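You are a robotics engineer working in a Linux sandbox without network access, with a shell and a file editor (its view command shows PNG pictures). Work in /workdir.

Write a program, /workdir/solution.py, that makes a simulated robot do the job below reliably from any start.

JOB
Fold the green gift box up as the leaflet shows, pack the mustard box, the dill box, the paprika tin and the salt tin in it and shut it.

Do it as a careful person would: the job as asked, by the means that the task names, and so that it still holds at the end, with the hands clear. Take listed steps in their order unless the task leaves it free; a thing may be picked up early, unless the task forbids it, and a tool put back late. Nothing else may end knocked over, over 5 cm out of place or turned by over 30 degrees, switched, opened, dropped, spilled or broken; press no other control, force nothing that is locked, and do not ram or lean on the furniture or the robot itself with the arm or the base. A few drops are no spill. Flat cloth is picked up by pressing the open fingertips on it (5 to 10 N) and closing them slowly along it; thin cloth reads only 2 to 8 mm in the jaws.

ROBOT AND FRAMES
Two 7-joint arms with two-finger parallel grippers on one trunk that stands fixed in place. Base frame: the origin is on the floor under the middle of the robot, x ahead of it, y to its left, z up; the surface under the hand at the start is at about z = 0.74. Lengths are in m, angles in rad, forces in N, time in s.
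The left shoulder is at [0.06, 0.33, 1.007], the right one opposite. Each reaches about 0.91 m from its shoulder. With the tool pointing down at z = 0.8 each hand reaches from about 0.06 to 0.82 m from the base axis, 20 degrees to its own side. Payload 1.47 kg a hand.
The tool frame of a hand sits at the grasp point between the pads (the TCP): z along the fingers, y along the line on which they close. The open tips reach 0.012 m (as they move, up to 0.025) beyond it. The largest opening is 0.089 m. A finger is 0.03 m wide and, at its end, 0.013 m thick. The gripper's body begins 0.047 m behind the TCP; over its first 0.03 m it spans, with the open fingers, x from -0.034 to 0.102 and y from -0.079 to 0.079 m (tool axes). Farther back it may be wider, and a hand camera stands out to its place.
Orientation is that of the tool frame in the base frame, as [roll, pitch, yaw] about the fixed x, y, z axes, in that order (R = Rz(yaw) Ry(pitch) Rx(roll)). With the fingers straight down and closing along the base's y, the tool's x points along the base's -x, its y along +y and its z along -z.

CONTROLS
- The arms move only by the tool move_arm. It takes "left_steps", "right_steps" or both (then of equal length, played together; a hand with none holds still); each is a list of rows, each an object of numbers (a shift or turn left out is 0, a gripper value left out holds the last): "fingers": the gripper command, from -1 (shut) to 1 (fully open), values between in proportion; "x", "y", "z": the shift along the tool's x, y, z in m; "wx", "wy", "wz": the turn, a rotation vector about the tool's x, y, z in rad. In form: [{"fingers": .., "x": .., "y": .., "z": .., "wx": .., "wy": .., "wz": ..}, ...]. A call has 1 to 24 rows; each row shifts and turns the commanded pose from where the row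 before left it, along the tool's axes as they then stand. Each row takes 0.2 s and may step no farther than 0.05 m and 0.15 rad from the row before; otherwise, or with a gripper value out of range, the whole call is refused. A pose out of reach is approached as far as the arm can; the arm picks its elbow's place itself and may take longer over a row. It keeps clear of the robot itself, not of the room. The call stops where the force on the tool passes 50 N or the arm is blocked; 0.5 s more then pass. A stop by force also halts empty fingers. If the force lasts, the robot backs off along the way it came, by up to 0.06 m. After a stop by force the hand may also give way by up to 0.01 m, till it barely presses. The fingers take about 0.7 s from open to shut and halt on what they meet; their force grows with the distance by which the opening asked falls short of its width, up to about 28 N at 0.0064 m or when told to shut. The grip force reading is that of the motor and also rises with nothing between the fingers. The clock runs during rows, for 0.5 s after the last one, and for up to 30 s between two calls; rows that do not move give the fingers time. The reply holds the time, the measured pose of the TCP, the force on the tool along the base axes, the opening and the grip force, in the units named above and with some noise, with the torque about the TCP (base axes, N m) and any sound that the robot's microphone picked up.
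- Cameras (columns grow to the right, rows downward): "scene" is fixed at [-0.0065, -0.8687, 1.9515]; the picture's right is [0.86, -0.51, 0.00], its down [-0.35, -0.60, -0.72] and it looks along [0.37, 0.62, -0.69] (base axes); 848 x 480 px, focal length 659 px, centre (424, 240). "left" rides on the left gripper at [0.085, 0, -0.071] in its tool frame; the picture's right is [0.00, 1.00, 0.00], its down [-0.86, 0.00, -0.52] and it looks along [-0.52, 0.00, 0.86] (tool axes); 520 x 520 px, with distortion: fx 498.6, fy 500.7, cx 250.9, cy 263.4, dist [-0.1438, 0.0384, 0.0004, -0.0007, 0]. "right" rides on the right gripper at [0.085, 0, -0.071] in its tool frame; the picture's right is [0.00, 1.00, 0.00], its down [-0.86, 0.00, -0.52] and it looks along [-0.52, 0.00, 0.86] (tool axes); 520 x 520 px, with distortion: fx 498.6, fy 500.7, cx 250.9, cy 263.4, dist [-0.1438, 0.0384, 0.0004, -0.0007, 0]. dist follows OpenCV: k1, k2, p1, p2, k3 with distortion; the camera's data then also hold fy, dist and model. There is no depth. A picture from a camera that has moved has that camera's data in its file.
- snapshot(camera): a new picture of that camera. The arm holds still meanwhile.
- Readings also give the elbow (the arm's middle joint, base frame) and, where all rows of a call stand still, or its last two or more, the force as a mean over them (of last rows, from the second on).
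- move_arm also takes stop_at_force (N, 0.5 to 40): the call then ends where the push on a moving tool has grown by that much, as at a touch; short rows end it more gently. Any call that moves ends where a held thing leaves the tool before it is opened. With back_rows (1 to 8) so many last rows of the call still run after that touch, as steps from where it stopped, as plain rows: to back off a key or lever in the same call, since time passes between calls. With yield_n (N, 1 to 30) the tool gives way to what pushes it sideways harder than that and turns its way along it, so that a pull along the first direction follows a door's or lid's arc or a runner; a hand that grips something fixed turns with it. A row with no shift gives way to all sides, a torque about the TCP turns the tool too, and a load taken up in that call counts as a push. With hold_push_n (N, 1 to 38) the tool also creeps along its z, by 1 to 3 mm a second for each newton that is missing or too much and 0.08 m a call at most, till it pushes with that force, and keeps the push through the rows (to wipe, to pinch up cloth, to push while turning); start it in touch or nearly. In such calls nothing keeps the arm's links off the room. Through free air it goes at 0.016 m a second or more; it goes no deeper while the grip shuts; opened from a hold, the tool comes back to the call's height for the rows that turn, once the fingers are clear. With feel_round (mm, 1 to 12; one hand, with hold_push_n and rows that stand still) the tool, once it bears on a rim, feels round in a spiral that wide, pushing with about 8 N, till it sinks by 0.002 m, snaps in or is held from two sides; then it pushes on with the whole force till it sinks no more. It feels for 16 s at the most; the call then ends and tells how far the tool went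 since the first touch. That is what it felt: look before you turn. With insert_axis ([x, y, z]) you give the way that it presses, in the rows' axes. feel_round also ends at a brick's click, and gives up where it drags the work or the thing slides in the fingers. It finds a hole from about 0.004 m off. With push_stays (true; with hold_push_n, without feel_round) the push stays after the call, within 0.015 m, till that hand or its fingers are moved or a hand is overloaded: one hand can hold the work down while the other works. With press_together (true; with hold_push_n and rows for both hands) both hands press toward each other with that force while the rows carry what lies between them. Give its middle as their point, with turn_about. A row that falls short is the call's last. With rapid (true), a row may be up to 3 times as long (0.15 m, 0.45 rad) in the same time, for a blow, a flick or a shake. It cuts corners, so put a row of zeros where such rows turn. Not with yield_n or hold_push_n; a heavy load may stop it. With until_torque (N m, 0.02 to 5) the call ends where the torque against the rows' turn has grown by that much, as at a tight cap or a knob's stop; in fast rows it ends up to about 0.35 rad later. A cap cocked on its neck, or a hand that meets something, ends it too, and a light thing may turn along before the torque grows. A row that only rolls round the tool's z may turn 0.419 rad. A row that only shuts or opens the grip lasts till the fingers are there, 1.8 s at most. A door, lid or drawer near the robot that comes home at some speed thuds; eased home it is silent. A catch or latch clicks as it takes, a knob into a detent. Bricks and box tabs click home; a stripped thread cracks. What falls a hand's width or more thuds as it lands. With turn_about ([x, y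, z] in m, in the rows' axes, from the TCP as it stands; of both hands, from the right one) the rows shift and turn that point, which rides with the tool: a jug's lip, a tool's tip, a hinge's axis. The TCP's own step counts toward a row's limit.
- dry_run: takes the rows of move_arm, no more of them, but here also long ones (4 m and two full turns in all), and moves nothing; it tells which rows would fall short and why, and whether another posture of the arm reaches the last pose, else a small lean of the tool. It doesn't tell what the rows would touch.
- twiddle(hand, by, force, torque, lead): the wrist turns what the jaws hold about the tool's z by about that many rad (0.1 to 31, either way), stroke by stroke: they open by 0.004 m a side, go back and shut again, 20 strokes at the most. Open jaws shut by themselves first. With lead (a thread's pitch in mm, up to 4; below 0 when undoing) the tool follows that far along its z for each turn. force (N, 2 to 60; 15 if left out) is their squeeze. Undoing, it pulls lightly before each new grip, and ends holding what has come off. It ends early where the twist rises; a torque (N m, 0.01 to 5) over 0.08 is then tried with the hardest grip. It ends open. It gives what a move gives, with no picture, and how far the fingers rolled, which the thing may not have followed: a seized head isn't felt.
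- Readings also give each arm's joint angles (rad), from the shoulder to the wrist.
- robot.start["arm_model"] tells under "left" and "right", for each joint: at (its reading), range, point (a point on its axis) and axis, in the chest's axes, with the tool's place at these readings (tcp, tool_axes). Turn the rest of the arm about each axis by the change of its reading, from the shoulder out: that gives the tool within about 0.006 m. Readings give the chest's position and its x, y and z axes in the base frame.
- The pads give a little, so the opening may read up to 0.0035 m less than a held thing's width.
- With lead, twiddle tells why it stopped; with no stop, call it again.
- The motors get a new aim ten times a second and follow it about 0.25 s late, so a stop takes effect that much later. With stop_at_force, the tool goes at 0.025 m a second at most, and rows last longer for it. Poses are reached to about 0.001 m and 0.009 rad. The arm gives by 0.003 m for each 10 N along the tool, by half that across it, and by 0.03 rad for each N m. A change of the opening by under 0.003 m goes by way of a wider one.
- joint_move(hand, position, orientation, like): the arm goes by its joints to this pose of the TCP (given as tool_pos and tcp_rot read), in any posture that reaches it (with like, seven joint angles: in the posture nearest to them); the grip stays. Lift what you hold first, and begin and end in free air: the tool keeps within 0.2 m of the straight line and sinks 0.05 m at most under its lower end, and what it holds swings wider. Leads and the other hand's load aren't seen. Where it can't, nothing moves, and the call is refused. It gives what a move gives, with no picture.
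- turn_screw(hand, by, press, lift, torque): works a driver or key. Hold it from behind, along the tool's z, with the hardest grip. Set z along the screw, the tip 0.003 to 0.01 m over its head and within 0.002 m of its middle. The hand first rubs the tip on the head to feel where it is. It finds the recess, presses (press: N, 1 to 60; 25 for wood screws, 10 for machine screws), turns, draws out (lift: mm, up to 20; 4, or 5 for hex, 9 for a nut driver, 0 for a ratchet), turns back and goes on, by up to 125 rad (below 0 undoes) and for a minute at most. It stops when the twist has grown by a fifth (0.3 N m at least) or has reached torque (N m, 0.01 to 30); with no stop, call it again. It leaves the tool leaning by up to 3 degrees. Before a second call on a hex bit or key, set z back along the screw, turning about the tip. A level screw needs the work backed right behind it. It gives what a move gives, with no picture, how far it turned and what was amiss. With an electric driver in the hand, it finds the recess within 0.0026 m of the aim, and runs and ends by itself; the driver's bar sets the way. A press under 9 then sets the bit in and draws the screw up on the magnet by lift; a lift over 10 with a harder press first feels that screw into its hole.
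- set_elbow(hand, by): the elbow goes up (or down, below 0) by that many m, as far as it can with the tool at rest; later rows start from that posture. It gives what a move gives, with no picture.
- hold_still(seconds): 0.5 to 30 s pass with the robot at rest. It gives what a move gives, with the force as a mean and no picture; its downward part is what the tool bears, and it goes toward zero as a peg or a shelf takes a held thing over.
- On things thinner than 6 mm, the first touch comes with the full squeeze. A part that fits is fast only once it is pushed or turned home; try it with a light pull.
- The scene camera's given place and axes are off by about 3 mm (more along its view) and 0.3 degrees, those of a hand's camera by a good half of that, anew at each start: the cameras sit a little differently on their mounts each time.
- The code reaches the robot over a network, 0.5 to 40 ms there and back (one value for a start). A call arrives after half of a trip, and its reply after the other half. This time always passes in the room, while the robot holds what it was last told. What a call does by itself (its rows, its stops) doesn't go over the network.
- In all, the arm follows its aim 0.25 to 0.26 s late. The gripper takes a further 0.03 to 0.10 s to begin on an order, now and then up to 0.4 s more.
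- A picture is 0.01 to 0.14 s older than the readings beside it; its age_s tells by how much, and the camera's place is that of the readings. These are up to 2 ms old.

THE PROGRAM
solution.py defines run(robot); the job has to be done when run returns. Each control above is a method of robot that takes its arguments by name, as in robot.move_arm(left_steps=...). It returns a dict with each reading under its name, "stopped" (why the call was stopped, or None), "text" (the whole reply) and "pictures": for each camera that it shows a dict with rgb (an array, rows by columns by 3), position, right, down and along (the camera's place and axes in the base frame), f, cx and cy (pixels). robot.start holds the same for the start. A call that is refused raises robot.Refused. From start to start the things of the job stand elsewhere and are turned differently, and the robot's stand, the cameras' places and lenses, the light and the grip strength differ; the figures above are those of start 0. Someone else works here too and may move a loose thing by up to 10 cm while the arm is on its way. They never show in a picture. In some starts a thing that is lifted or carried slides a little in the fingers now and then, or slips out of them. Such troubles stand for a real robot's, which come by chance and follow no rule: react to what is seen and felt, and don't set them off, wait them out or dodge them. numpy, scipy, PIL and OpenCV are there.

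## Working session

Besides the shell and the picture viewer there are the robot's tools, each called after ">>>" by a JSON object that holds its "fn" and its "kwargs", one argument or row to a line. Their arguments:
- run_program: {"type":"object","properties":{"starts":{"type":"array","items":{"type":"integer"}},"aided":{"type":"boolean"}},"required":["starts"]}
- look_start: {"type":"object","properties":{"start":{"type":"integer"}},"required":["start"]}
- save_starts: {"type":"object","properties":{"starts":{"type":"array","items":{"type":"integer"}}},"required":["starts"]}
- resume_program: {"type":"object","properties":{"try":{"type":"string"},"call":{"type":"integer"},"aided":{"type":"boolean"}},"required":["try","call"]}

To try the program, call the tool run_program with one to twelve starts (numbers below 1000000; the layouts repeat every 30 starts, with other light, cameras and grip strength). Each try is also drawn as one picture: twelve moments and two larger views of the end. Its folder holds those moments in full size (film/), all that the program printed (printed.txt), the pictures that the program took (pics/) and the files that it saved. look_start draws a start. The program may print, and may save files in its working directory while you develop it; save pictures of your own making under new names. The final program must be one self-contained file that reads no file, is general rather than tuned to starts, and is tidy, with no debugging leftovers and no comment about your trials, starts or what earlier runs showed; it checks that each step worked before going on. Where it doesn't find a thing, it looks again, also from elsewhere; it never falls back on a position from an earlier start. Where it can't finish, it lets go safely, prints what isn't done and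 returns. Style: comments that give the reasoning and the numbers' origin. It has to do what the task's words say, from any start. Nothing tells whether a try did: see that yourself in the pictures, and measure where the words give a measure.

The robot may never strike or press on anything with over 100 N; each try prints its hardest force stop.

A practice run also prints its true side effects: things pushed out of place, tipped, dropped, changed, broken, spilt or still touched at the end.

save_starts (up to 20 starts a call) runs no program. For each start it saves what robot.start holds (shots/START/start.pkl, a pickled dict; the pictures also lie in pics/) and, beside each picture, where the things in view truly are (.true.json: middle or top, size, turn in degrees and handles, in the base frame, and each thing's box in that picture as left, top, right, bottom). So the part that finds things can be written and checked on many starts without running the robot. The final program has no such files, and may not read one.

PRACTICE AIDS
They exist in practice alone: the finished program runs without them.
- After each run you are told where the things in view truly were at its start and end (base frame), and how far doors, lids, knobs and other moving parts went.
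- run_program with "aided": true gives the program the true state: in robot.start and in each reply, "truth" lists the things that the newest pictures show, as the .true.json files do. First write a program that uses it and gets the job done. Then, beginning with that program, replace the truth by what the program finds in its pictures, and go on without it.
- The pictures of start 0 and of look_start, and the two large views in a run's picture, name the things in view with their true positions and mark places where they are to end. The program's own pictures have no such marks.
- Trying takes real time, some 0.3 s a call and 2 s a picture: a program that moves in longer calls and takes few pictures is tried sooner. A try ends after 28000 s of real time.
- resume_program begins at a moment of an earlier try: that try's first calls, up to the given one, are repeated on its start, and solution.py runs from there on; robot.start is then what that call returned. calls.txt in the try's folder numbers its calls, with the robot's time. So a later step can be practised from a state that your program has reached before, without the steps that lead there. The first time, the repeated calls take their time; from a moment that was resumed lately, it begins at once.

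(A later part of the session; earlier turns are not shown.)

>>> {"fn": "run_program", "kwargs": {
  "starts": [16,0,20,29,1,2,3,5],
  "aided": true
}}

```text
start 16: the program ran to its end; ended at 1105 s after 504 calls; force stops 1, the hardest at 50 N; side effects: none; picture: runs/034_start16/film.png
truly, at the start (base frame, m): green gift box middle [0.526, 0.138, 0.741], turned 35.0 degrees; mustard box middle [0.627, -0.094, 0.753], turned -41.0 degrees; green gift box inside top [0.524, 0.141, 0.743], turned 35.0 degrees; dill box middle [0.66, -0.232, 0.753], turned -41.0 degrees; paprika tin middle [0.713, -0.178, 0.753], turned -50.0 degrees; salt tin middle [0.574, -0.148, 0.753], turned -50.0 degrees; green gift box left back ear middle [0.379, 0.138, 0.741], turned to 0.0 degrees (shut 90.0, open 0.0); green gift box back wall middle [0.476, 0.209, 0.741], turned to -0.0 degrees (shut 90.0, open 0.0); green gift box left outer wall middle [0.421, 0.063, 0.741], turned to -0.0 degrees (shut 90.0, open 0.0); green gift box left lid wing middle [0.337, 0.216, 0.741], turned to -0.0 degrees (shut 90.0, open 0.0); green gift box lid middle [0.426, 0.279, 0.741], turned to -0.0 degrees (shut 90.0, open 0.0); green gift box left wall top middle [0.393, 0.044, 0.741], turned to -0.0 degrees (shut 90.0, open 0.0); green gift box left inner wall middle [0.366, 0.024, 0.741], turned to -0.0 degrees (shut 90.0, open 0.0); green gift box left front ear middle [0.478, -0.001, 0.741], turned to -0.0 degrees (shut 90.0, open 0.0); green gift box front wall middle [0.576, 0.067, 0.741], turned to 0.0 degrees (shut 90.0, open 0.0); green gift box right back ear middle [0.574, 0.277, 0.741], turned to 0.0 degrees (shut 90.0, open 0.0)
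truly, at the end (base frame, m): green gift box middle [0.482, 0.126, 0.741], turned -95.0 degrees; mustard box middle [0.464, 0.156, 0.752], turned 175.0 degrees; dill box middle [0.455, 0.063, 0.752], turned 177.0 degrees; paprika tin middle [0.454, 0.071, 0.77], turned 47.0 degrees; green gift box left lid wing middle [0.493, 0.207, 0.834], turned to 102.9 degrees (shut 90.0, open 0.0); green gift box left wall top middle [0.49, 0.221, 0.802], turned to 93.8 degrees (shut 90.0, open 0.0); green gift box tuck flap middle [0.445, 0.129, 0.885], turned to 65.7 degrees (shut 90.0, open 0.0); green gift box left front ear middle [0.458, 0.223, 0.771], turned to 89.5 degrees (shut 90.0, open 0.0); green gift box left outer wall middle [0.49, 0.224, 0.772], turned to 89.6 degrees (shut 90.0, open 0.0); green gift box left inner wall middle [0.49, 0.217, 0.772], turned to 85.5 degrees (shut 90.0, open 0.0); green gift box lid middle [0.504, 0.124, 0.847], turned to 35.3 degrees (shut 90.0, open 0.0); green gift box front wall middle [0.425, 0.131, 0.772], turned to 88.7 degrees (shut 90.0, open 0.0); green gift box back wall middle [0.537, 0.121, 0.772], turned to 91.3 degrees (shut 90.0, open 0.0)
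truly, parts that move: green gift box left back ear turns from 90 (shut) to 0 (open) degrees: 0 at the start, -78.8 to 150.1 on the way, 89.5 at the end; green gift box back wall turns from 90 (shut) to 0 (open) degrees: -0 at the start, -0 to 162.6 on the way, 91.3 at the end; green gift box left outer wall turns from 90 (shut) to 0 (open) degrees: -0 at the start, -1.7 to 90.4 on the way, 89.6 at the end; green gift box left lid wing turns from 90 (shut) to 0 (open) degrees: -0 at the start, -61.7 to 172 on the way, 102.9 at the end; green gift box lid turns from 90 (shut) to 0 (open) degrees: -0 at the start, -71.6 to 64.2 on the way, 35.3 at the end; green gift box left wall top turns from 90 (shut) to 0 (open) degrees: -0 at the start, -0.1 to 99.1 on the way, 93.8 at the end; green gift box left inner wall turns from 90 (shut) to 0 (open) degrees: -0 at the start, -0.1 to 109.9 on the way, 85.5 at the end; green gift box left front ear turns from 90 (shut) to 0 (open) degrees: -0 at the start, -26.2 to 153.7 on the way, 89.5 at the end
Stopped, as it did not come out as it should. Not done: shut the lid.

start 0: the program ran to its end; ended at 1015 s after 430 calls; force stops 1, the hardest at 50 N; side effects: none; picture: runs/034_start0/film.png
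truly, at the start (base frame, m): green gift box middle [0.528, 0.245, 0.741], turned -97.0 degrees; mustard box middle [0.737, -0.185, 0.753], turned -148.0 degrees; green gift box inside top [0.532, 0.244, 0.743], turned -97.0 degrees; dill box middle [0.595, -0.175, 0.753], turned -148.0 degrees; paprika tin middle [0.631, -0.242, 0.753], turned -157.0 degrees; salt tin middle [0.7, -0.118, 0.753], turned -157.0 degrees; red napkin middle [0.566, -0.646, 0.762]; green gift box front wall middle [0.442, 0.256, 0.741], turned to 0.0 degrees (shut 90.0, open 0.0); green gift box right front ear middle [0.427, 0.137, 0.741], turned to -0.0 degrees (shut 90.0, open 0.0); green gift box right outer wall middle [0.511, 0.117, 0.741], turned to -0.0 degrees (shut 90.0, open 0.0); green gift box right wall top middle [0.507, 0.083, 0.741], turned to 0.0 degrees (shut 90.0, open 0.0); green gift box left front ear middle [0.458, 0.375, 0.741], turned to -0.0 degrees (shut 90.0, open 0.0); green gift box right inner wall middle [0.502, 0.05, 0.741], turned to 0.0 degrees (shut 90.0, open 0.0); green gift box back wall middle [0.614, 0.234, 0.741], turned to -0.0 degrees (shut 90.0, open 0.0); green gift box right back ear middle [0.597, 0.115, 0.741], turned to 0.0 degrees (shut 90.0, open 0.0); green gift box left outer wall middle [0.544, 0.373, 0.741], turned to -0.0 degrees (shut 90.0, open 0.0)
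truly, at the end (base frame, m): green gift box middle [0.517, 0.44, 0.798], turned -32.0 degrees; green gift box inside top [0.516, 0.439, 0.802], turned -32.0 degrees; green gift box left lid wing middle [0.365, 0.398, 0.839], turned to -24.1 degrees (shut 90.0, open 0.0); green gift box left back ear middle [0.421, 0.466, 0.829], turned to 89.5 degrees (shut 90.0, open 0.0); green gift box back wall middle [0.501, 0.414, 0.854], turned to 91.3 degrees (shut 90.0, open 0.0); green gift box lid middle [0.459, 0.345, 0.831], turned to 22.1 degrees (shut 90.0, open 0.0); green gift box left outer wall middle [0.417, 0.466, 0.798], turned to 89.6 degrees (shut 90.0, open 0.0); green gift box left inner wall middle [0.423, 0.461, 0.798], turned to 98.0 degrees (shut 90.0, open 0.0); green gift box tuck flap middle [0.419, 0.28, 0.805], turned to -15.0 degrees (shut 90.0, open 0.0); green gift box right lid wing middle [0.552, 0.288, 0.829], turned to 5.1 degrees (shut 90.0, open 0.0); green gift box right outer wall middle [0.585, 0.363, 0.798], turned to 89.6 degrees (shut 90.0, open 0.0)
truly, parts that move: green gift box front wall turns from 90 (shut) to 0 (open) degrees: 0 at the start, 0 to 150 on the way, 91.2 at the end; green gift box right front ear turns from 90 (shut) to 0 (open) degrees: -0 at the start, -40.9 to 154.1 on the way, 89.5 at the end; green gift box right outer wall turns from 90 (shut) to 0 (open) degrees: -0 at the start, -0 to 90.4 on the way, 89.6 at the end; green gift box right wall top turns from 90 (shut) to 0 (open) degrees: 0 at the start, 0 to 99.2 on the way, 80.7 at the end; green gift box left front ear turns from 90 (shut) to 0 (open) degrees: -0 at the start, -40.9 to 152.8 on the way, 89.5 at the end; green gift box right inner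 wall turns from 90 (shut) to 0 (open) degrees: 0 at the start, 0 to 108.8 on the way, 86.6 at the end; green gift box back wall turns from 90 (shut) to 0 (open) degrees: -0 at the start, -0.1 to 162.6 on the way, 91.3 at the end; green gift box right back ear turns from 90 (shut) to 0 (open) degrees: 0 at the start, -78.8 to 151.1 on the way, 89.5 at the end
Stopped, as no free way for the left hand to [487. 392. 854.]. Not done: bend the lid's wings and tuck flap, shut the lid.

start 20: the program ran to its end; ended at 558 s after 267 calls; force stops 0; side effects: none; picture: runs/034_start20/film.png
truly, at the start (base frame, m): green gift box middle [0.603, 0.13, 0.741], turned -89.0 degrees; mustard box middle [0.643, -0.224, 0.753], turned -13.0 degrees; green gift box inside top [0.607, 0.13, 0.743], turned -89.0 degrees; dill box middle [0.738, -0.329, 0.753], turned -13.0 degrees; paprika tin middle [0.759, -0.256, 0.753], turned -22.0 degrees; salt tin middle [0.623, -0.297, 0.753], turned -22.0 degrees; green gift box front wall middle [0.516, 0.128, 0.741], turned to 0.0 degrees (shut 90.0, open 0.0); green gift box left front ear middle [0.515, 0.248, 0.741], turned to -0.0 degrees (shut 90.0, open 0.0); green gift box right front ear middle [0.519, 0.008, 0.741], turned to -0.0 degrees (shut 90.0, open 0.0); green gift box left outer wall middle [0.601, 0.259, 0.741], turned to -0.0 degrees (shut 90.0, open 0.0); green gift box right outer wall middle [0.605, 0.001, 0.741], turned to -0.0 degrees (shut 90.0, open 0.0); green gift box left wall top middle [0.6, 0.292, 0.741], turned to 0.0 degrees (shut 90.0, open 0.0); green gift box right wall top middle [0.606, -0.033, 0.741], turned to 0.0 degrees (shut 90.0, open 0.0); green gift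 box left inner wall middle [0.6, 0.326, 0.741], turned to 0.0 degrees (shut 90.0, open 0.0); green gift box back wall middle [0.69, 0.131, 0.741], turned to -0.0 degrees (shut 90.0, open 0.0); green gift box right inner wall middle [0.606, -0.067, 0.741], turned to 0.0 degrees (shut 90.0, open 0.0)
truly, at the end (base frame, m): green gift box middle [0.529, 0.141, 0.741], turned -90.0 degrees; mustard box middle [0.643, -0.224, 0.753], turned -13.0 degrees; green gift box inside top [0.533, 0.142, 0.743], turned -90.0 degrees; dill box middle [0.738, -0.329, 0.753], turned -13.0 degrees; paprika tin middle [0.759, -0.256, 0.753], turned -22.0 degrees; salt tin middle [0.623, -0.297, 0.753], turned -22.0 degrees; green gift box left inner wall middle [0.528, 0.338, 0.742], turned to -0.0 degrees (shut 90.0, open 0.0); green gift box left front ear middle [0.496, 0.238, 0.771], turned to 85.2 degrees (shut 90.0, open 0.0); green gift box left lid wing middle [0.618, 0.252, 0.847], turned to 0.0 degrees (shut 90.0, open 0.0); green gift box left wall top middle [0.528, 0.304, 0.742], turned to -0.0 degrees (shut 90.0, open 0.0); green gift box left outer wall middle [0.528, 0.27, 0.742], turned to 0.5 degrees (shut 90.0, open 0.0); green gift box left back ear middle [0.56, 0.239, 0.771], turned to 84.7 degrees (shut 90.0, open 0.0); green gift box front wall middle [0.472, 0.141, 0.772], turned to 88.1 degrees (shut 90.0, open 0.0); green gift box lid middle [0.618, 0.142, 0.846], turned to -37.1 degrees (shut 90.0, open 0.0); green gift box tuck flap middle [0.667, 0.142, 0.912], turned to 0.3 degrees (shut 90.0, open 0.0)
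truly, parts that move: green gift box front wall turns from 90 (shut) to 0 (open) degrees: 0 at the start, 0 to 149.3 on the way, 88.1 at the end; green gift box left front ear turns from 90 (shut) to 0 (open) degrees: -0 at the start, -38.1 to 150.3 on the way, 85.2 at the end; green gift box right front ear turns from 90 (shut) to 0 (open) degrees: -0 at the start, -38.1 to 155.4 on the way, 89.5 at the end; green gift box left outer wall turns from 90 (shut) to 0 (open) degrees: -0 at the start, -1.8 to 0.9 on the way, 0.5 at the end; green gift box right outer wall turns from 90 (shut) to 0 (open) degrees: -0 at the start, -0 to 90.4 on the way, 89.8 at the end; green gift box left wall top turns from 90 (shut) to 0 (open) degrees: 0 at the start, 0 to 0 on the way, -0 at the end; green gift box right wall top turns from 90 (shut) to 0 (open) degrees: 0 at the start, -0.1 to 99 on the way, 69.7 at the end; green gift box left inner wall turns from 90 (shut) to 0 (open) degrees: 0 at the start, 0 to 0 on the way, -0 at the end
Stopped, as it did not come out as it should. Not done: roll the right side wall over the ears, lift the left side wall, roll the left side wall over the ears, pack the mustard box, pack the dill box, pack the paprika tin, pack the salt tin, bend the lid's wings and tuck flap, shut the lid.

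start 29: the program ran to its end; ended at 769 s after 350 calls; force stops 0; side effects: none; picture: runs/034_start29/film.png
truly, at the start (base frame, m): green gift box middle [0.598, 0.102, 0.741], turned -66.0 degrees; mustard box middle [0.767, -0.253, 0.753], turned -123.0 degrees; green gift box inside top [0.601, 0.103, 0.743], turned -66.0 degrees; dill box middle [0.635, -0.306, 0.753], turned -123.0 degrees; paprika tin middle [0.697, -0.35, 0.753], turned -132.0 degrees; salt tin middle [0.706, -0.209, 0.753], turned -132.0 degrees; green gift box left back ear middle [0.627, 0.246, 0.741], turned to 0.0 degrees (shut 90.0, open 0.0); green gift box back wall middle [0.677, 0.137, 0.741], turned to -0.0 degrees (shut 90.0, open 0.0); green gift box left outer wall middle [0.545, 0.22, 0.741], turned to -0.0 degrees (shut 90.0, open 0.0); green gift box left lid wing middle [0.711, 0.272, 0.741], turned to 0.0 degrees (shut 90.0, open 0.0); green gift box left wall top middle [0.532, 0.25, 0.741], turned to 0.0 degrees (shut 90.0, open 0.0); green gift box lid middle [0.755, 0.172, 0.741], turned to -0.0 degrees (shut 90.0, open 0.0); green gift box left inner wall middle [0.518, 0.281, 0.741], turned to 0.0 degrees (shut 90.0, open 0.0); green gift box left front ear middle [0.471, 0.176, 0.741], turned to -0.0 degrees (shut 90.0, open 0.0); green gift box front wall middle [0.518, 0.066, 0.741], turned to 0.0 degrees (shut 90.0, open 0.0); green gift box tuck flap middle [0.83, 0.205, 0.741], turned to -0.0 degrees (shut 90.0, open 0.0)
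truly, at the end (base frame, m): green gift box middle [0.545, 0.138, 0.741], turned -91.0 degrees; green gift box left wall top middle [0.547, 0.233, 0.803], turned to 80.5 degrees (shut 90.0, open 0.0); green gift box left front ear middle [0.513, 0.234, 0.772], turned to 89.5 degrees (shut 90.0, open 0.0); green gift box left outer wall middle [0.547, 0.236, 0.772], turned to 89.6 degrees (shut 90.0, open 0.0); green gift box left inner wall middle [0.547, 0.229, 0.774], turned to 98.8 degrees (shut 90.0, open 0.0); green gift box left lid wing middle [0.547, 0.22, 0.779], turned to 102.8 degrees (shut 90.0, open 0.0); green gift box front wall middle [0.486, 0.139, 0.772], turned to 86.4 degrees (shut 90.0, open 0.0); green gift box tuck flap middle [0.491, 0.139, 0.772], turned to 88.7 degrees (shut 90.0, open 0.0); green gift box lid middle [0.545, 0.138, 0.801], turned to 90.7 degrees (shut 90.0, open 0.0)
truly, parts that move: green gift box left back ear turns from 90 (shut) to 0 (open) degrees: 0 at the start, -78.8 to 151 on the way, 89.5 at the end; green gift box back wall turns from 90 (shut) to 0 (open) degrees: -0 at the start, -0 to 162.5 on the way, 91.3 at the end; green gift box left outer wall turns from 90 (shut) to 0 (open) degrees: -0 at the start, -1.1 to 90.4 on the way, 89.6 at the end; green gift box left lid wing turns from 90 (shut) to 0 (open) degrees: 0 at the start, 0 to 172 on the way, 102.8 at the end; green gift box left wall top turns from 90 (shut) to 0 (open) degrees: 0 at the start, 0 to 98.9 on the way, 80.5 at the end; green gift box lid turns from 90 (shut) to 0 (open) degrees: -0 at the start, -72.3 to 90.7 on the way, 90.7 at the end; green gift box left inner wall turns from 90 (shut) to 0 (open) degrees: 0 at the start,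 0 to 109.6 on the way, 98.8 at the end; green gift box left front ear turns from 90 (shut) to 0 (open) degrees: -0 at the start, -36 to 151.1 on the way, 89.5 at the end
The box is folded, packed and shut.

start 1: the program ran to its end; ended at 104 s after 45 calls; force stops 0; side effects: gift box is still touched; gift box front is still touched; picture: runs/034_start1/film.png
truly, at the start (base frame, m): green gift box middle [0.494, 0.258, 0.741], turned -70.0 degrees; mustard box middle [0.482, -0.303, 0.753], turned 72.0 degrees; green gift box inside top [0.498, 0.26, 0.743], turned -70.0 degrees; dill box middle [0.596, -0.218, 0.753], turned 72.0 degrees; paprika tin middle [0.525, -0.191, 0.753], turned 63.0 degrees; salt tin middle [0.553, -0.33, 0.753], turned 63.0 degrees; green gift box right front ear middle [0.455, 0.116, 0.741], turned to -0.0 degrees (shut 90.0, open 0.0); green gift box front wall middle [0.413, 0.228, 0.741], turned to 0.0 degrees (shut 90.0, open 0.0); green gift box right outer wall middle [0.539, 0.137, 0.741], turned to -0.0 degrees (shut 90.0, open 0.0); green gift box right wall top middle [0.551, 0.105, 0.741], turned to 0.0 degrees (shut 90.0, open 0.0); seasoning tray middle [0.539, -0.26, 0.746], turned 69.0 degrees; green gift box right inner wall middle [0.562, 0.074, 0.741], turned to 0.0 degrees (shut 90.0, open 0.0); green gift box right back ear middle [0.616, 0.175, 0.741], turned to 0.0 degrees (shut 90.0, open 0.0); green gift box back wall middle [0.576, 0.288, 0.741], turned to -0.0 degrees (shut 90.0, open 0.0); green gift box left front ear middle [0.373, 0.341, 0.741], turned to -0.0 degrees (shut 90.0, open 0.0); green gift box left outer wall middle [0.45, 0.379, 0.741], turned to -0.0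 degrees (shut 90.0, open 0.0)
truly, at the end (base frame, m): green gift box middle [0.495, 0.258, 0.741], turned -70.0 degrees; mustard box middle [0.482, -0.303, 0.753], turned 72.0 degrees; green gift box inside top [0.499, 0.26, 0.743], turned -70.0 degrees; dill box middle [0.596, -0.218, 0.753], turned 72.0 degrees; paprika tin middle [0.525, -0.191, 0.753], turned 63.0 degrees; salt tin middle [0.553, -0.33, 0.753], turned 63.0 degrees; green gift box front wall middle [0.431, 0.234, 0.769], turned to 65.3 degrees (shut 90.0, open 0.0); green gift box back wall middle [0.577, 0.289, 0.741], turned to 0.0 degrees (shut 90.0, open 0.0); green gift box left outer wall middle [0.45, 0.379, 0.742], turned to 0.0 degrees (shut 90.0, open 0.0); green gift box left back ear middle [0.534, 0.401, 0.742], turned to 0.0 degrees (shut 90.0, open 0.0); green gift box left front ear middle [0.389, 0.347, 0.768], turned to 0.0 degrees (shut 90.0, open 0.0); green gift box left wall top middle [0.439, 0.411, 0.742], turned to -0.0 degrees (shut 90.0, open 0.0); green gift box lid middle [0.657, 0.318, 0.742], turned to -0.0 degrees (shut 90.0, open 0.0); green gift box right front ear middle [0.473, 0.122, 0.768], turned to -0.0 degrees (shut 90.0, open 0.0); green gift box left lid wing middle [0.619, 0.421, 0.741], turned to 0.0 degrees (shut 90.0, open 0.0); green gift box left inner wall middle [0.427, 0.442, 0.742], turned to -0.0 degrees (shut 90.0, open 0.0)
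truly, parts that move: green gift box right front ear turns from 90 (shut) to 0 (open) degrees: -0 at the start, -0 to -0 on the way, -0 at the end; green gift box front wall turns from 90 (shut) to 0 (open) degrees: 0 at the start, 0 to 65.3 on the way, 65.3 at the end; green gift box right outer wall turns from 90 (shut) to 0 (open) degrees: -0 at the start, -0 to -0 on the way, -0 at the end; green gift box right wall top turns from 90 (shut) to 0 (open) degrees: 0 at the start, 0 to 0 on the way, 0 at the end; green gift box right inner wall turns from 90 (shut) to 0 (open) degrees: 0 at the start, 0 to 0 on the way, 0 at the end; green gift box right back ear turns from 90 (shut) to 0 (open) degrees: 0 at the start, 0 to 0 on the way, 0 at the end; green gift box back wall turns from 90 (shut) to 0 (open) degrees: -0 at the start, -0 to -0 on the way, 0 at the end; green gift box left front ear turns from 90 (shut) to 0 (open) degrees: -0 at the start, -0 to -0 on the way, 0 at the end
Stopped, as the right hand was sent out of its reach. Not done: raise the front wall, lift the back wall, crease the back wall, fold in the left ears, fold in the right ears, lift the right side wall, roll the right side wall over the ears, lift the left side wall, roll the left side wall over the ears, pack the mustard box, pack the dill box, pack the paprika tin, pack the salt tin, bend the lid's wings and tuck flap, shut the lid.
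The hands are not quite out of the way, as the right hand was sent out of its reach.

start 2: the program ran to its end; ended at 764 s after 348 calls; force stops 0; side effects: none; picture: runs/034_start2/film.png
truly, at the start (base frame, m): green gift box middle [0.598, 0.139, 0.741], turned -125.0 degrees; mustard box middle [0.549, -0.161, 0.753], turned 5.0 degrees; green gift box inside top [0.601, 0.137, 0.743], turned -125.0 degrees; dill box middle [0.672, -0.232, 0.753], turned 5.0 degrees; paprika tin middle [0.669, -0.156, 0.753], turned -4.0 degrees; salt tin middle [0.552, -0.237, 0.753], turned -4.0 degrees; green gift box right front ear middle [0.459, 0.089, 0.741], turned to -0.0 degrees (shut 90.0, open 0.0); green gift box right outer wall middle [0.525, 0.033, 0.741], turned to -0.0 degrees (shut 90.0, open 0.0); green gift box front wall middle [0.527, 0.188, 0.741], turned to 0.0 degrees (shut 90.0, open 0.0); green gift box right wall top middle [0.505, 0.005, 0.741], turned to 0.0 degrees (shut 90.0, open 0.0); green gift box right inner wall middle [0.486, -0.022, 0.741], turned to 0.0 degrees (shut 90.0, open 0.0); green gift box right back ear middle [0.6, -0.008, 0.741], turned to 0.0 degrees (shut 90.0, open 0.0); green gift box back wall middle [0.67, 0.089, 0.741], turned to -0.0 degrees (shut 90.0, open 0.0); green gift box left front ear middle [0.596, 0.286, 0.741], turned to -0.0 degrees (shut 90.0, open 0.0); green gift box left outer wall middle [0.672, 0.245, 0.741], turned to -0.0 degrees (shut 90.0, open 0.0); seasoning tray middle [0.611, -0.196, 0.746], turned 2.0 degrees
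truly, at the end (base frame, m): green gift box middle [0.53, 0.131, 0.741], turned -91.0 degrees; green gift box left wall top middle [0.532, 0.226, 0.803], turned to 80.6 degrees (shut 90.0, open 0.0); green gift box left outer wall middle [0.533, 0.229, 0.772], turned to 89.6 degrees (shut 90.0, open 0.0); green gift box left inner wall middle [0.532, 0.222, 0.774], turned to 98.6 degrees (shut 90.0, open 0.0); green gift box left lid wing middle [0.533, 0.213, 0.779], turned to 102.9 degrees (shut 90.0, open 0.0); green gift box front wall middle [0.473, 0.132, 0.772], turned to 89.1 degrees (shut 90.0, open 0.0); green gift box lid middle [0.53, 0.131, 0.8], turned to 90.9 degrees (shut 90.0, open 0.0); green gift box tuck flap middle [0.476, 0.132, 0.771], turned to 88.7 degrees (shut 90.0, open 0.0); seasoning tray middle [0.611, -0.196, 0.746], turned 2.0 degrees
truly, parts that move: green gift box right front ear turns from 90 (shut) to 0 (open) degrees: -0 at the start, -45 to 155.6 on the way, 89.5 at the end; green gift box right outer wall turns from 90 (shut) to 0 (open) degrees: -0 at the start, -0 to 90.4 on the way, 89.6 at the end; green gift box front wall turns from 90 (shut) to 0 (open) degrees: 0 at the start, 0 to 150.8 on the way, 89.1 at the end; green gift box right wall top turns from 90 (shut) to 0 (open) degrees: 0 at the start, 0 to 99.2 on the way, 81.1 at the end; green gift box right inner wall turns from 90 (shut) to 0 (open) degrees: 0 at the start, 0 to 110.1 on the way, 98.1 at the end; green gift box right back ear turns from 90 (shut) to 0 (open) degrees: 0 at the start, -78.7 to 152.2 on the way, 89.5 at the end; green gift box back wall turns from 90 (shut) to 0 (open) degrees: -0 at the start, -0 to 162.4 on the way, 91.3 at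 the end; green gift box left front ear turns from 90 (shut) to 0 (open) degrees: -0 at the start, -45 to 152.2 on the way, 89.5 at the end
The box is folded, packed and shut.

start 3: the program ran to its end; ended at 993 s after 429 calls; force stops 1, the hardest at 81 N; side effects: none; picture: runs/034_start3/film.png
truly, at the start (base frame, m): green gift box middle [0.586, 0.224, 0.741], turned -137.0 degrees; mustard box middle [0.718, -0.321, 0.753], turned -140.0 degrees; green gift box inside top [0.589, 0.221, 0.743], turned -137.0 degrees; dill box middle [0.577, -0.332, 0.753], turned -140.0 degrees; paprika tin middle [0.622, -0.393, 0.753], turned -149.0 degrees; salt tin middle [0.673, -0.26, 0.753], turned -149.0 degrees; green gift box right inner wall middle [0.444, 0.089, 0.741], turned to 0.0 degrees (shut 90.0, open 0.0); green gift box right wall top middle [0.468, 0.112, 0.741], turned to 0.0 degrees (shut 90.0, open 0.0); green gift box right outer wall middle [0.493, 0.136, 0.741], turned to -0.0 degrees (shut 90.0, open 0.0); green gift box right back ear middle [0.558, 0.08, 0.741], turned to 0.0 degrees (shut 90.0, open 0.0); green gift box right front ear middle [0.44, 0.204, 0.741], turned to -0.0 degrees (shut 90.0, open 0.0); green gift box right lid wing middle [0.626, 0.023, 0.741], turned to 0.0 degrees (shut 90.0, open 0.0); green gift box back wall middle [0.646, 0.161, 0.741], turned to -0.0 degrees (shut 90.0, open 0.0); green gift box front wall middle [0.527, 0.287, 0.741], turned to 0.0 degrees (shut 90.0, open 0.0); green gift box lid middle [0.705, 0.099, 0.741], turned to -0.0 degrees (shut 90.0, open 0.0); seasoning tray middle [0.648, -0.327, 0.746], turned -143.0 degrees
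truly, at the end (base frame, m): green gift box middle [0.507, 0.461, 0.798], turned -28.0 degrees; green gift box inside top [0.506, 0.46, 0.802], turned -28.0 degrees; green gift box left lid wing middle [0.357, 0.41, 0.839], turned to -24.8 degrees (shut 90.0, open 0.0); green gift box left back ear middle [0.409, 0.481, 0.829], turned to 89.5 degrees (shut 90.0, open 0.0); green gift box back wall middle [0.492, 0.434, 0.854], turned to 91.3 degrees (shut 90.0, open 0.0); green gift box lid middle [0.454, 0.363, 0.83], turned to 23.0 degrees (shut 90.0, open 0.0); green gift box left inner wall middle [0.411, 0.476, 0.798], turned to 98.8 degrees (shut 90.0, open 0.0); green gift box left outer wall middle [0.405, 0.48, 0.798], turned to 89.6 degrees (shut 90.0, open 0.0); green gift box tuck flap middle [0.418, 0.296, 0.804], turned to -15.8 degrees (shut 90.0, open 0.0); green gift box right lid wing middle [0.55, 0.311, 0.828], turned to 4.8 degrees (shut 90.0, open 0.0); green gift box right inner wall middle [0.572, 0.391, 0.798], turned to 86.5 degrees (shut 90.0, open 0.0); green gift box right outer wall middle [0.579, 0.387, 0.798], turned to 89.6 degrees (shut 90.0, open 0.0); seasoning tray middle [0.648, -0.327, 0.746], turned -143.0 degrees
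truly, parts that move: green gift box right inner wall turns from 90 (shut) to 0 (open) degrees: 0 at the start, 0 to 109.9 on the way, 86.5 at the end; green gift box right wall top turns from 90 (shut) to 0 (open) degrees: 0 at the start, 0 to 99.4 on the way, 82.8 at the end; green gift box right outer wall turns from 90 (shut) to 0 (open) degrees: -0 at the start, -0 to 90.4 on the way, 89.6 at the end; green gift box right back ear turns from 90 (shut) to 0 (open) degrees: 0 at the start, -76.6 to 90 on the way, 89.5 at the end; green gift box right front ear turns from 90 (shut) to 0 (open) degrees: -0 at the start, -39.2 to 151.9 on the way, 89.5 at the end; green gift box right lid wing turns from 90 (shut) to 0 (open) degrees: 0 at the start, -0.3 to 35.4 on the way, 4.8 at the end; green gift box back wall turns from 90 (shut) to 0 (open) degrees: -0 at the start, -0 to 161.8 on the way, 91.3 at the end; green gift box front wall turns from 90 (shut) to 0 (open) degrees: 0 at the start, 0 to 149.6 on the way, 91.2 at the end
Stopped, as no free way for the left hand to [480. 411. 854.]. Not done: bend the lid's wings and tuck flap, shut the lid.

start 5: the program ran to its end; ended at 868 s after 402 calls; force stops 1, the hardest at 50 N; side effects: none; picture: runs/034_start5/film.png
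truly, at the start (base frame, m): green gift box middle [0.56, 0.092, 0.741], turned -77.0 degrees; mustard box middle [0.64, -0.435, 0.753], turned 131.0 degrees; green gift box inside top [0.564, 0.093, 0.743], turned -77.0 degrees; dill box middle [0.626, -0.294, 0.753], turned 131.0 degrees; paprika tin middle [0.566, -0.341, 0.753], turned 122.0 degrees; salt tin middle [0.7, -0.389, 0.753], turned 122.0 degrees; green gift box front wall middle [0.476, 0.072, 0.741], turned to 0.0 degrees (shut 90.0, open 0.0); green gift box left front ear middle [0.449, 0.189, 0.741], turned to -0.0 degrees (shut 90.0, open 0.0); green gift box right front ear middle [0.504, -0.045, 0.741], turned to -0.0 degrees (shut 90.0, open 0.0); green gift box left outer wall middle [0.53, 0.217, 0.741], turned to -0.0 degrees (shut 90.0, open 0.0); green gift box left wall top middle [0.523, 0.25, 0.741], turned to 0.0 degrees (shut 90.0, open 0.0); seasoning tray middle [0.633, -0.365, 0.746], turned 128.0 degrees; green gift box left inner wall middle [0.515, 0.283, 0.741], turned to 0.0 degrees (shut 90.0, open 0.0); green gift box right outer wall middle [0.59, -0.034, 0.741], turned to -0.0 degrees (shut 90.0, open 0.0); green gift box back wall middle [0.645, 0.112, 0.741], turned to -0.0 degrees (shut 90.0, open 0.0); green gift box right wall top middle [0.597, -0.067, 0.741], turned to 0.0 degrees (shut 90.0, open 0.0)
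truly, at the end (base frame, m): green gift box middle [0.524, 0.122, 0.741], turned -89.0 degrees; green gift box left wall top middle [0.523, 0.217, 0.803], turned to 81.6 degrees (shut 90.0, open 0.0); green gift box left front ear middle [0.49, 0.216, 0.771], turned to 89.5 degrees (shut 90.0, open 0.0); green gift box left outer wall middle [0.523, 0.22, 0.772], turned to 89.6 degrees (shut 90.0, open 0.0); green gift box left inner wall middle [0.523, 0.213, 0.774], turned to 97.7 degrees (shut 90.0, open 0.0); green gift box left lid wing middle [0.523, 0.204, 0.778], turned to 102.9 degrees (shut 90.0, open 0.0); seasoning tray middle [0.633, -0.365, 0.746], turned 128.0 degrees; green gift box lid middle [0.525, 0.122, 0.8], turned to 91.1 degrees (shut 90.0, open 0.0); green gift box front wall middle [0.467, 0.121, 0.772], turned to 88.2 degrees (shut 90.0, open 0.0); green gift box tuck flap middle [0.47, 0.121, 0.771], turned to 88.4 degrees (shut 90.0, open 0.0)
truly, parts that move: green gift box front wall turns from 90 (shut) to 0 (open) degrees: 0 at the start, 0 to 150.5 on the way, 88.2 at the end; green gift box left front ear turns from 90 (shut) to 0 (open) degrees: -0 at the start, -42.7 to 152.1 on the way, 89.5 at the end; green gift box right front ear turns from 90 (shut) to 0 (open) degrees: -0 at the start, -42.7 to 155.7 on the way, 89.5 at the end; green gift box left outer wall turns from 90 (shut) to 0 (open) degrees: -0 at the start, -1.7 to 90.4 on the way, 89.6 at the end; green gift box left wall top turns from 90 (shut) to 0 (open) degrees: 0 at the start, -0.2 to 99.3 on the way, 81.6 at the end; green gift box left inner wall turns from 90 (shut) to 0 (open) degrees: 0 at the start, -0.2 to 109.2 on the way, 97.7 at the end;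 green gift box right outer wall turns from 90 (shut) to 0 (open) degrees: -0 at the start, -0.1 to 90.4 on the way, 89.6 at the end; green gift box back wall turns from 90 (shut) to 0 (open) degrees: -0 at the start, -0 to 162.5 on the way, 91.3 at the end
The box is folded, packed and shut.
```

```bash
cd /workdir/runs && for s in 0 3; do echo == $s; awk '/STEP pack the salt/,/END/' 034_start$s/log.txt | cut -c1-170 | grep -v "snap\|TEXT" | head -42; done
```

```text
== 0
STEP pack the salt tin call 296 cpu63
297 t656 move<travel:1540 r 253,217,79 F 1,0,0 o64 H0 box 0,-2,0,0 
299 t657 move<take:1540 r 254,220,43 F 0,0,0 o64 H-1 box 0,-2,0,0 
300 t661 touch<take:1540 r 255,220,11 F -1,0,0 o64 H-0 box 0,-2,0,0 
301 t662 move<grip:1540 r 255,220,9 F 0,1,-1 o46 H0 box 0,-2,0,0 
302 t664 move<act:1545 r 258,220,81 F 0,1,-2 o46 H0 box 0,-2,0,0 s@258,219,86/0
303 t669 move<travel:1546 r 86,78,207 F 1,0,0 o46 H1 box 0,-2,0,0 s@87,78,212/0
304 t673 move<travel:1546 r -33,3,85 F 0,0,-1 o46 H1 box 0,-2,0,0 s@-33,5,89/0
306 t674 move<put_down:1551 r -31,2,38 F 0,1,-1 o46 H-0 box 0,-2,0,0 s@-31,3,43/0
307 t676 touch<put_down:1551 r -33,2,25 F 0,0,0 o46 H-0 box 0,-2,0,0 s@-33,3,30/0
308 t678 move<grip:1551 r -33,3,27 F 0,0,0 o54 H-0 box 0,-2,0,0 
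309 t679 move<put_down:1551 r -35,2,109 F 0,0,0 o54 H-0 box 0,-2,0,0 
310 t684 move<travel:0 r 21,41,415 F 0,0,-1 o88 H0 box 0,-2,0,0 
SURVEY 480,135,-90 box -1,-1,0,0 l=-39(-37) cpu0.5
STEP bend the lid's wings and tuck flap call 311 cpu65
312 t690 move<travel:1628 r 168,87,172 F 1,0,-1 o60 H-0 box -1,-1,0,0 
313 t692 move<travel:1628 r 150,110,129 F 0,0,0 o60 H-0 box -1,-1,0,0 
315 t694 move<reach:1628 r 78,100,114 F 0,0,0 o60 H0 box -1,-1,0,0 
316 t695 move<grip:1629 r 74,99,115 F 0,-1,3 o4 H1 box -1,0,0,0 l=-38
317 t697 move<act:1630 r 77,55,130 F -2,2,4 o4 H-0 box 1,-1,-1,0 l=0
318 t703 move<travel:1632 l -165,87,142 F 0,1,0 o38 H4 box 1,-1,-1,0 m@-31,4,12/0 d@38,1,12/0 p@35,5,30/0 s@-31,4,30/0
319 t703 move<travel:1632 l -164,97,138 F 0,0,0 o38 H4 box 1,-1,-1,0 
320 t704 move<reach:1632 l -126,97,126 F 0,0,-1 o38 H5 box 1,-1,-1,0 
321 t709 move<fold_wing:1632 l -71,53,130 F -10,0,-2 o11 H7 box 21,-11,9,0 m@-12,-14,12/0 d@56,-4,12/0 p@53,-1,30/0 s@-11,-14,30/0 l=-1 rlw=9 llw=7
322 t710 move<fold_wing:1632 l -71,54,130 F -10,0,-2 o0 H5 box 17,-7,6,0 m@-16,-8,12/0 d@53,-1,12/0 p@50,2,30/0 s@-15,-8,30/0 rlw=7 llw=11
323 t711 move<grip:1633 r 84,58,127 F 6,1,3 o38 H-1 box 20,-10,7,0 m@-12,-11,12/0 d@57,-4,12/0 p@55,-1,30/0 s@-9,-13,30/0 rlw=2 llw=8
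324 t712 move<withdraw:1634 r 158,54,151 F 0,1,0 o38 H-0 box 25,-13,7,0 m@-6,-15,12/0 d@62,-7,12/0 p@60,-4,30/0 s@-4,-16,30/0 l=-4 llw=6
325 t713 move<travel:1635 r 164,95,139 F 0,0,0 o38 H-1 box 26,-14,7,0 l=-5
326 t714 move<reach:1635 r 125,99,129 F 0,1,0 o38 H-0 box 26,-14,7,0 
327 t719 move<fold_wing:1635 r 75,55,127 F 17,-2,3 o11 H-0 box -13,-34,-4,0 m@-44,-33,12/0 d@25,-37,12/0 p@24,-35,30/0 s@-41,-35,30/0 l=-10 rlw=7 llw=26
328 t720 move<fold_wing:1635 r 74,58,128 F 15,-1,2 o0 H1 box -6,-32,1,0 m@-37,-33,12/0 d@32,-32,12/0 p@30,-30,30/0 s@-34,-36,30/0 l=-13 rlw=18 llw=21
329 t722 move<leave_lid:1636 l -63,38,129 F 0,2,-1 o86 H1 box 18,-76,28,3 m@-4,-95,18/3 d@53,-59,15/3 p@52,-58,33/3 s@0,-95,36/3 l=-10 rlw=34 llw=-61
330 t723 move<withdraw:1636 l -169,35,156 F 0,0,-2 o88 H1 box -137,-125,-1,19 m@-163,-134,24/19 d@-97,-130,13/19 p@-83,-164,19/20 s@-144,-164,31/19 l=-34 rlw=12 llw=-42
331 t728 move<travel:1638 l -28,75,261 F 0,0,0 o0 H-0 box -289,-10,62,90 m@-284,-23,36/90 d@-248,46,36/90 p@-233,36,26/90 s@-256,-7,26/90 rwt=81 riw=99 l=-15
332 t729 move<travel:1638 l -14,83,266 F 0,0,1 o0 H-1 box -289,-10,62,90 
333 t730 move<reach:1638 l -14,86,215 F 0,0,0 o0 H0 box -289,-10,62,90 
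334 t733 move<act:1639 l -16,30,165 F -1,-1,0 o0 H0 box -289,-10,62,90 llw=-24
335 t738 wait<act:1640 l -16,30,164 F 0,0,0 o0 H0 box -289,-10,62,90 
336 t739 move<act:1641 l -16,48,209 F 1,0,0 o0 H-0 box -289,-10,62,90 
337 t740 move<withdraw:1643 l -16,48,299 F 0,0,0 o0 H1 box -289,-10,62,90 
338 t744 move<travel:1644 l -303,-100,271 F 1,0,0 o0 H-1 box -289,-10,62,90 
339 t746 move<act:1646 r 65,13,111 F 1,1,0 o0 H-1 box -289,-10,62,90 
== 3
STEP pack the salt tin call 309 cpu55
310 t677 move<travel:1540 r 390,186,78 F 0,0,0 o63 H1 box 0,-2,0,0 
312 t679 move<take:1540 r 391,189,43 F 0,0,1 o63 H1 box 0,-2,0,0 
313 t682 touch<take:1540 r 391,189,13 F 0,0,0 o63 H1 box 0,-2,0,0 
314 t684 move<grip:1540 r 391,189,10 F 0,0,0 o46 H0 box 0,-2,0,0 
315 t686 move<act:1545 r 392,189,85 F 0,0,-1 o46 H0 box 0,-2,0,0 s@392,187,88/0
316 t691 move<travel:1546 r 30,-10,249 F 0,0,-1 o46 H0 box 0,-2,0,0 s@30,-9,252/1
317 t693 move<travel:1546 r -33,2,83 F 0,0,-1 o46 H-0 box 0,-2,0,0 s@-33,4,86/1
319 t695 move<put_down:1551 r -34,2,37 F 0,0,-1 o46 H1 box 0,-2,0,0 s@-34,4,41/0
320 t697 touch<put_down:1551 r -33,3,27 F -1,0,1 o46 H0 box 0,-2,0,0 s@-34,4,30/0
321 t698 move<grip:1551 r -33,3,28 F 0,0,0 o54 H-0 box 0,-2,0,0 
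322 t699 move<put_down:1551 r -34,3,112 F 0,0,-1 o54 H-0 box 0,-2,0,0 
323 t704 move<travel:0 r 18,45,411 F 0,0,1 o89 H-1 box 0,-2,0,0 
SURVEY 484,130,-90 box 0,-2,0,0 l=-42(-39) cpu0.3
STEP bend the lid's wings and tuck flap call 324 cpu57
325 t710 move<travel:1628 r 157,83,176 F 0,0,0 o60 H0 box 0,-2,0,0 
326 t713 move<travel:1628 r 150,114,127 F 0,0,0 o60 H-1 box 0,-2,0,0 
328 t715 move<reach:1628 r 78,101,113 F 0,0,0 o60 H0 box 0,-2,0,0 
329 t716 move<grip:1629 r 75,100,112 F 0,0,1 o3 H-0 box 0,-2,0,0 l=-40
330 t718 move<act:1630 r 76,57,129 F -1,1,3 o3 H-0 box 0,0,0,0 l=1
331 t724 move<travel:1632 l -163,98,139 F 0,0,0 o38 H4 box 1,0,0,0 
332 t725 move<reach:1632 l -127,96,129 F 0,0,0 o38 H2 box 1,0,0,0 
333 t730 move<fold_wing:1632 l -70,53,128 F -11,-1,-1 o10 H5 box 22,-11,10,0 m@-11,-12,12/0 d@55,1,12/0 p@54,1,30/0 s@-10,-13,30/0 rlw=10 l=-0 llw=6
334 t730 move<fold_wing:1632 l -70,55,129 F -10,-1,-1 o0 H5 box 18,-6,7,0 m@-15,-5,12/0 d@51,4,12/0 p@50,4,30/0 s@-15,-7,30/0 rlw=7 llw=11
335 t732 move<grip:1633 r 84,60,128 F 6,1,3 o38 H-1 box 21,-9,7,0 m@-11,-9,12/0 d@55,1,12/0 p@56,0,30/0 s@-9,-11,30/0 rlw=3 llw=9
336 t733 move<withdraw:1634 r 159,55,150 F 0,1,0 o38 H-1 box 27,-13,7,0 m@-5,-13,12/0 d@61,-3,12/0 p@62,-4,30/0 s@-3,-15,30/0 rlw=1 l=-3 llw=6
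337 t734 move<travel:1635 r 165,98,138 F 0,-1,0 o38 H-0 box 27,-14,8,0 
338 t735 move<reach:1635 r 126,98,128 F 0,0,0 o38 H1 box 27,-14,7,0 rlw=4 l=-4
339 t739 move<fold_wing:1635 r 75,56,129 F 17,-3,4 o12 H1 box -10,-31,-3,0 m@-41,-29,12/0 d@26,-29,12/0 p@26,-31,30/0 s@-39,-32,30/0 rlw=13 l=-9 llw=25
340 t740 move<fold_wing:1635 r 74,59,129 F 16,-2,2 o0 H-0 box -5,-30,1,0 m@-36,-30,12/0 d@30,-26,12/0 p@31,-28,30/0 s@-34,-33,30/0 rlw=18 l=-11 llw=21
341 t742 move<leave_lid:1636 l -62,39,128 F 1,2,-1 o87 H0 box 20,-75,29,3 m@-5,-91,18/3 d@50,-55,15/3 p@53,-56,33/3 s@-1,-91,36/3 rlw=35 l=-9 llw=-63
342 t744 move<withdraw:1636 l -168,37,157 F 0,0,-1 o88 H1 box -132,-123,2,17 m@-158,-128,28/17 d@-95,-122,18/17 p@-87,-160,26/18 s@-151,-137,44/17 rlw=14 l=-31 llw=-44
343 t749 move<travel:1638 l -42,68,253 F -1,0,0 o0 H-1 box -307,-23,64,90 m@-300,-33,36/90 d@-267,35,36/90 p@-254,21,26/90 s@-275,-13,26/90 rwt=82 l=-14 llw=-25
344 t750 move<travel:1638 l -15,85,265 F -1,0,0 o0 H0 box -307,-23,64,90 
345 t751 move<reach:1638 l -16,86,215 F 0,0,0 o0 H0 box -307,-23,64,90 
346 t754 move<act:1639 l -15,30,166 F 0,0,-1 o0 H-0 box -307,-23,64,90 
347 t759 wait<act:1640 l -15,30,166 F 0,0,1 o0 H-0 box -307,-23,64,90 
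348 t761 move<act:1641 l -16,49,208 F -1,0,0 o0 H-0 box -307,-23,64,90 
349 t762 move<withdraw:1643 l -16,49,298 F 0,0,0 o0 H0 box -307,-23,64,90 
350 t765 move<travel:1644 l -309,-104,277 F 0,0,0 o0 H-0 box -307,-23,64,90 
351 t767 move<act:1646 r 63,13,114 F 1,0,0 o0 H-0 box -307,-23,64,90 
352 t772 wait<act:1647 r 63,13,114 F 0,-1,0 o0 H0 box -307,-23,64,90 
```

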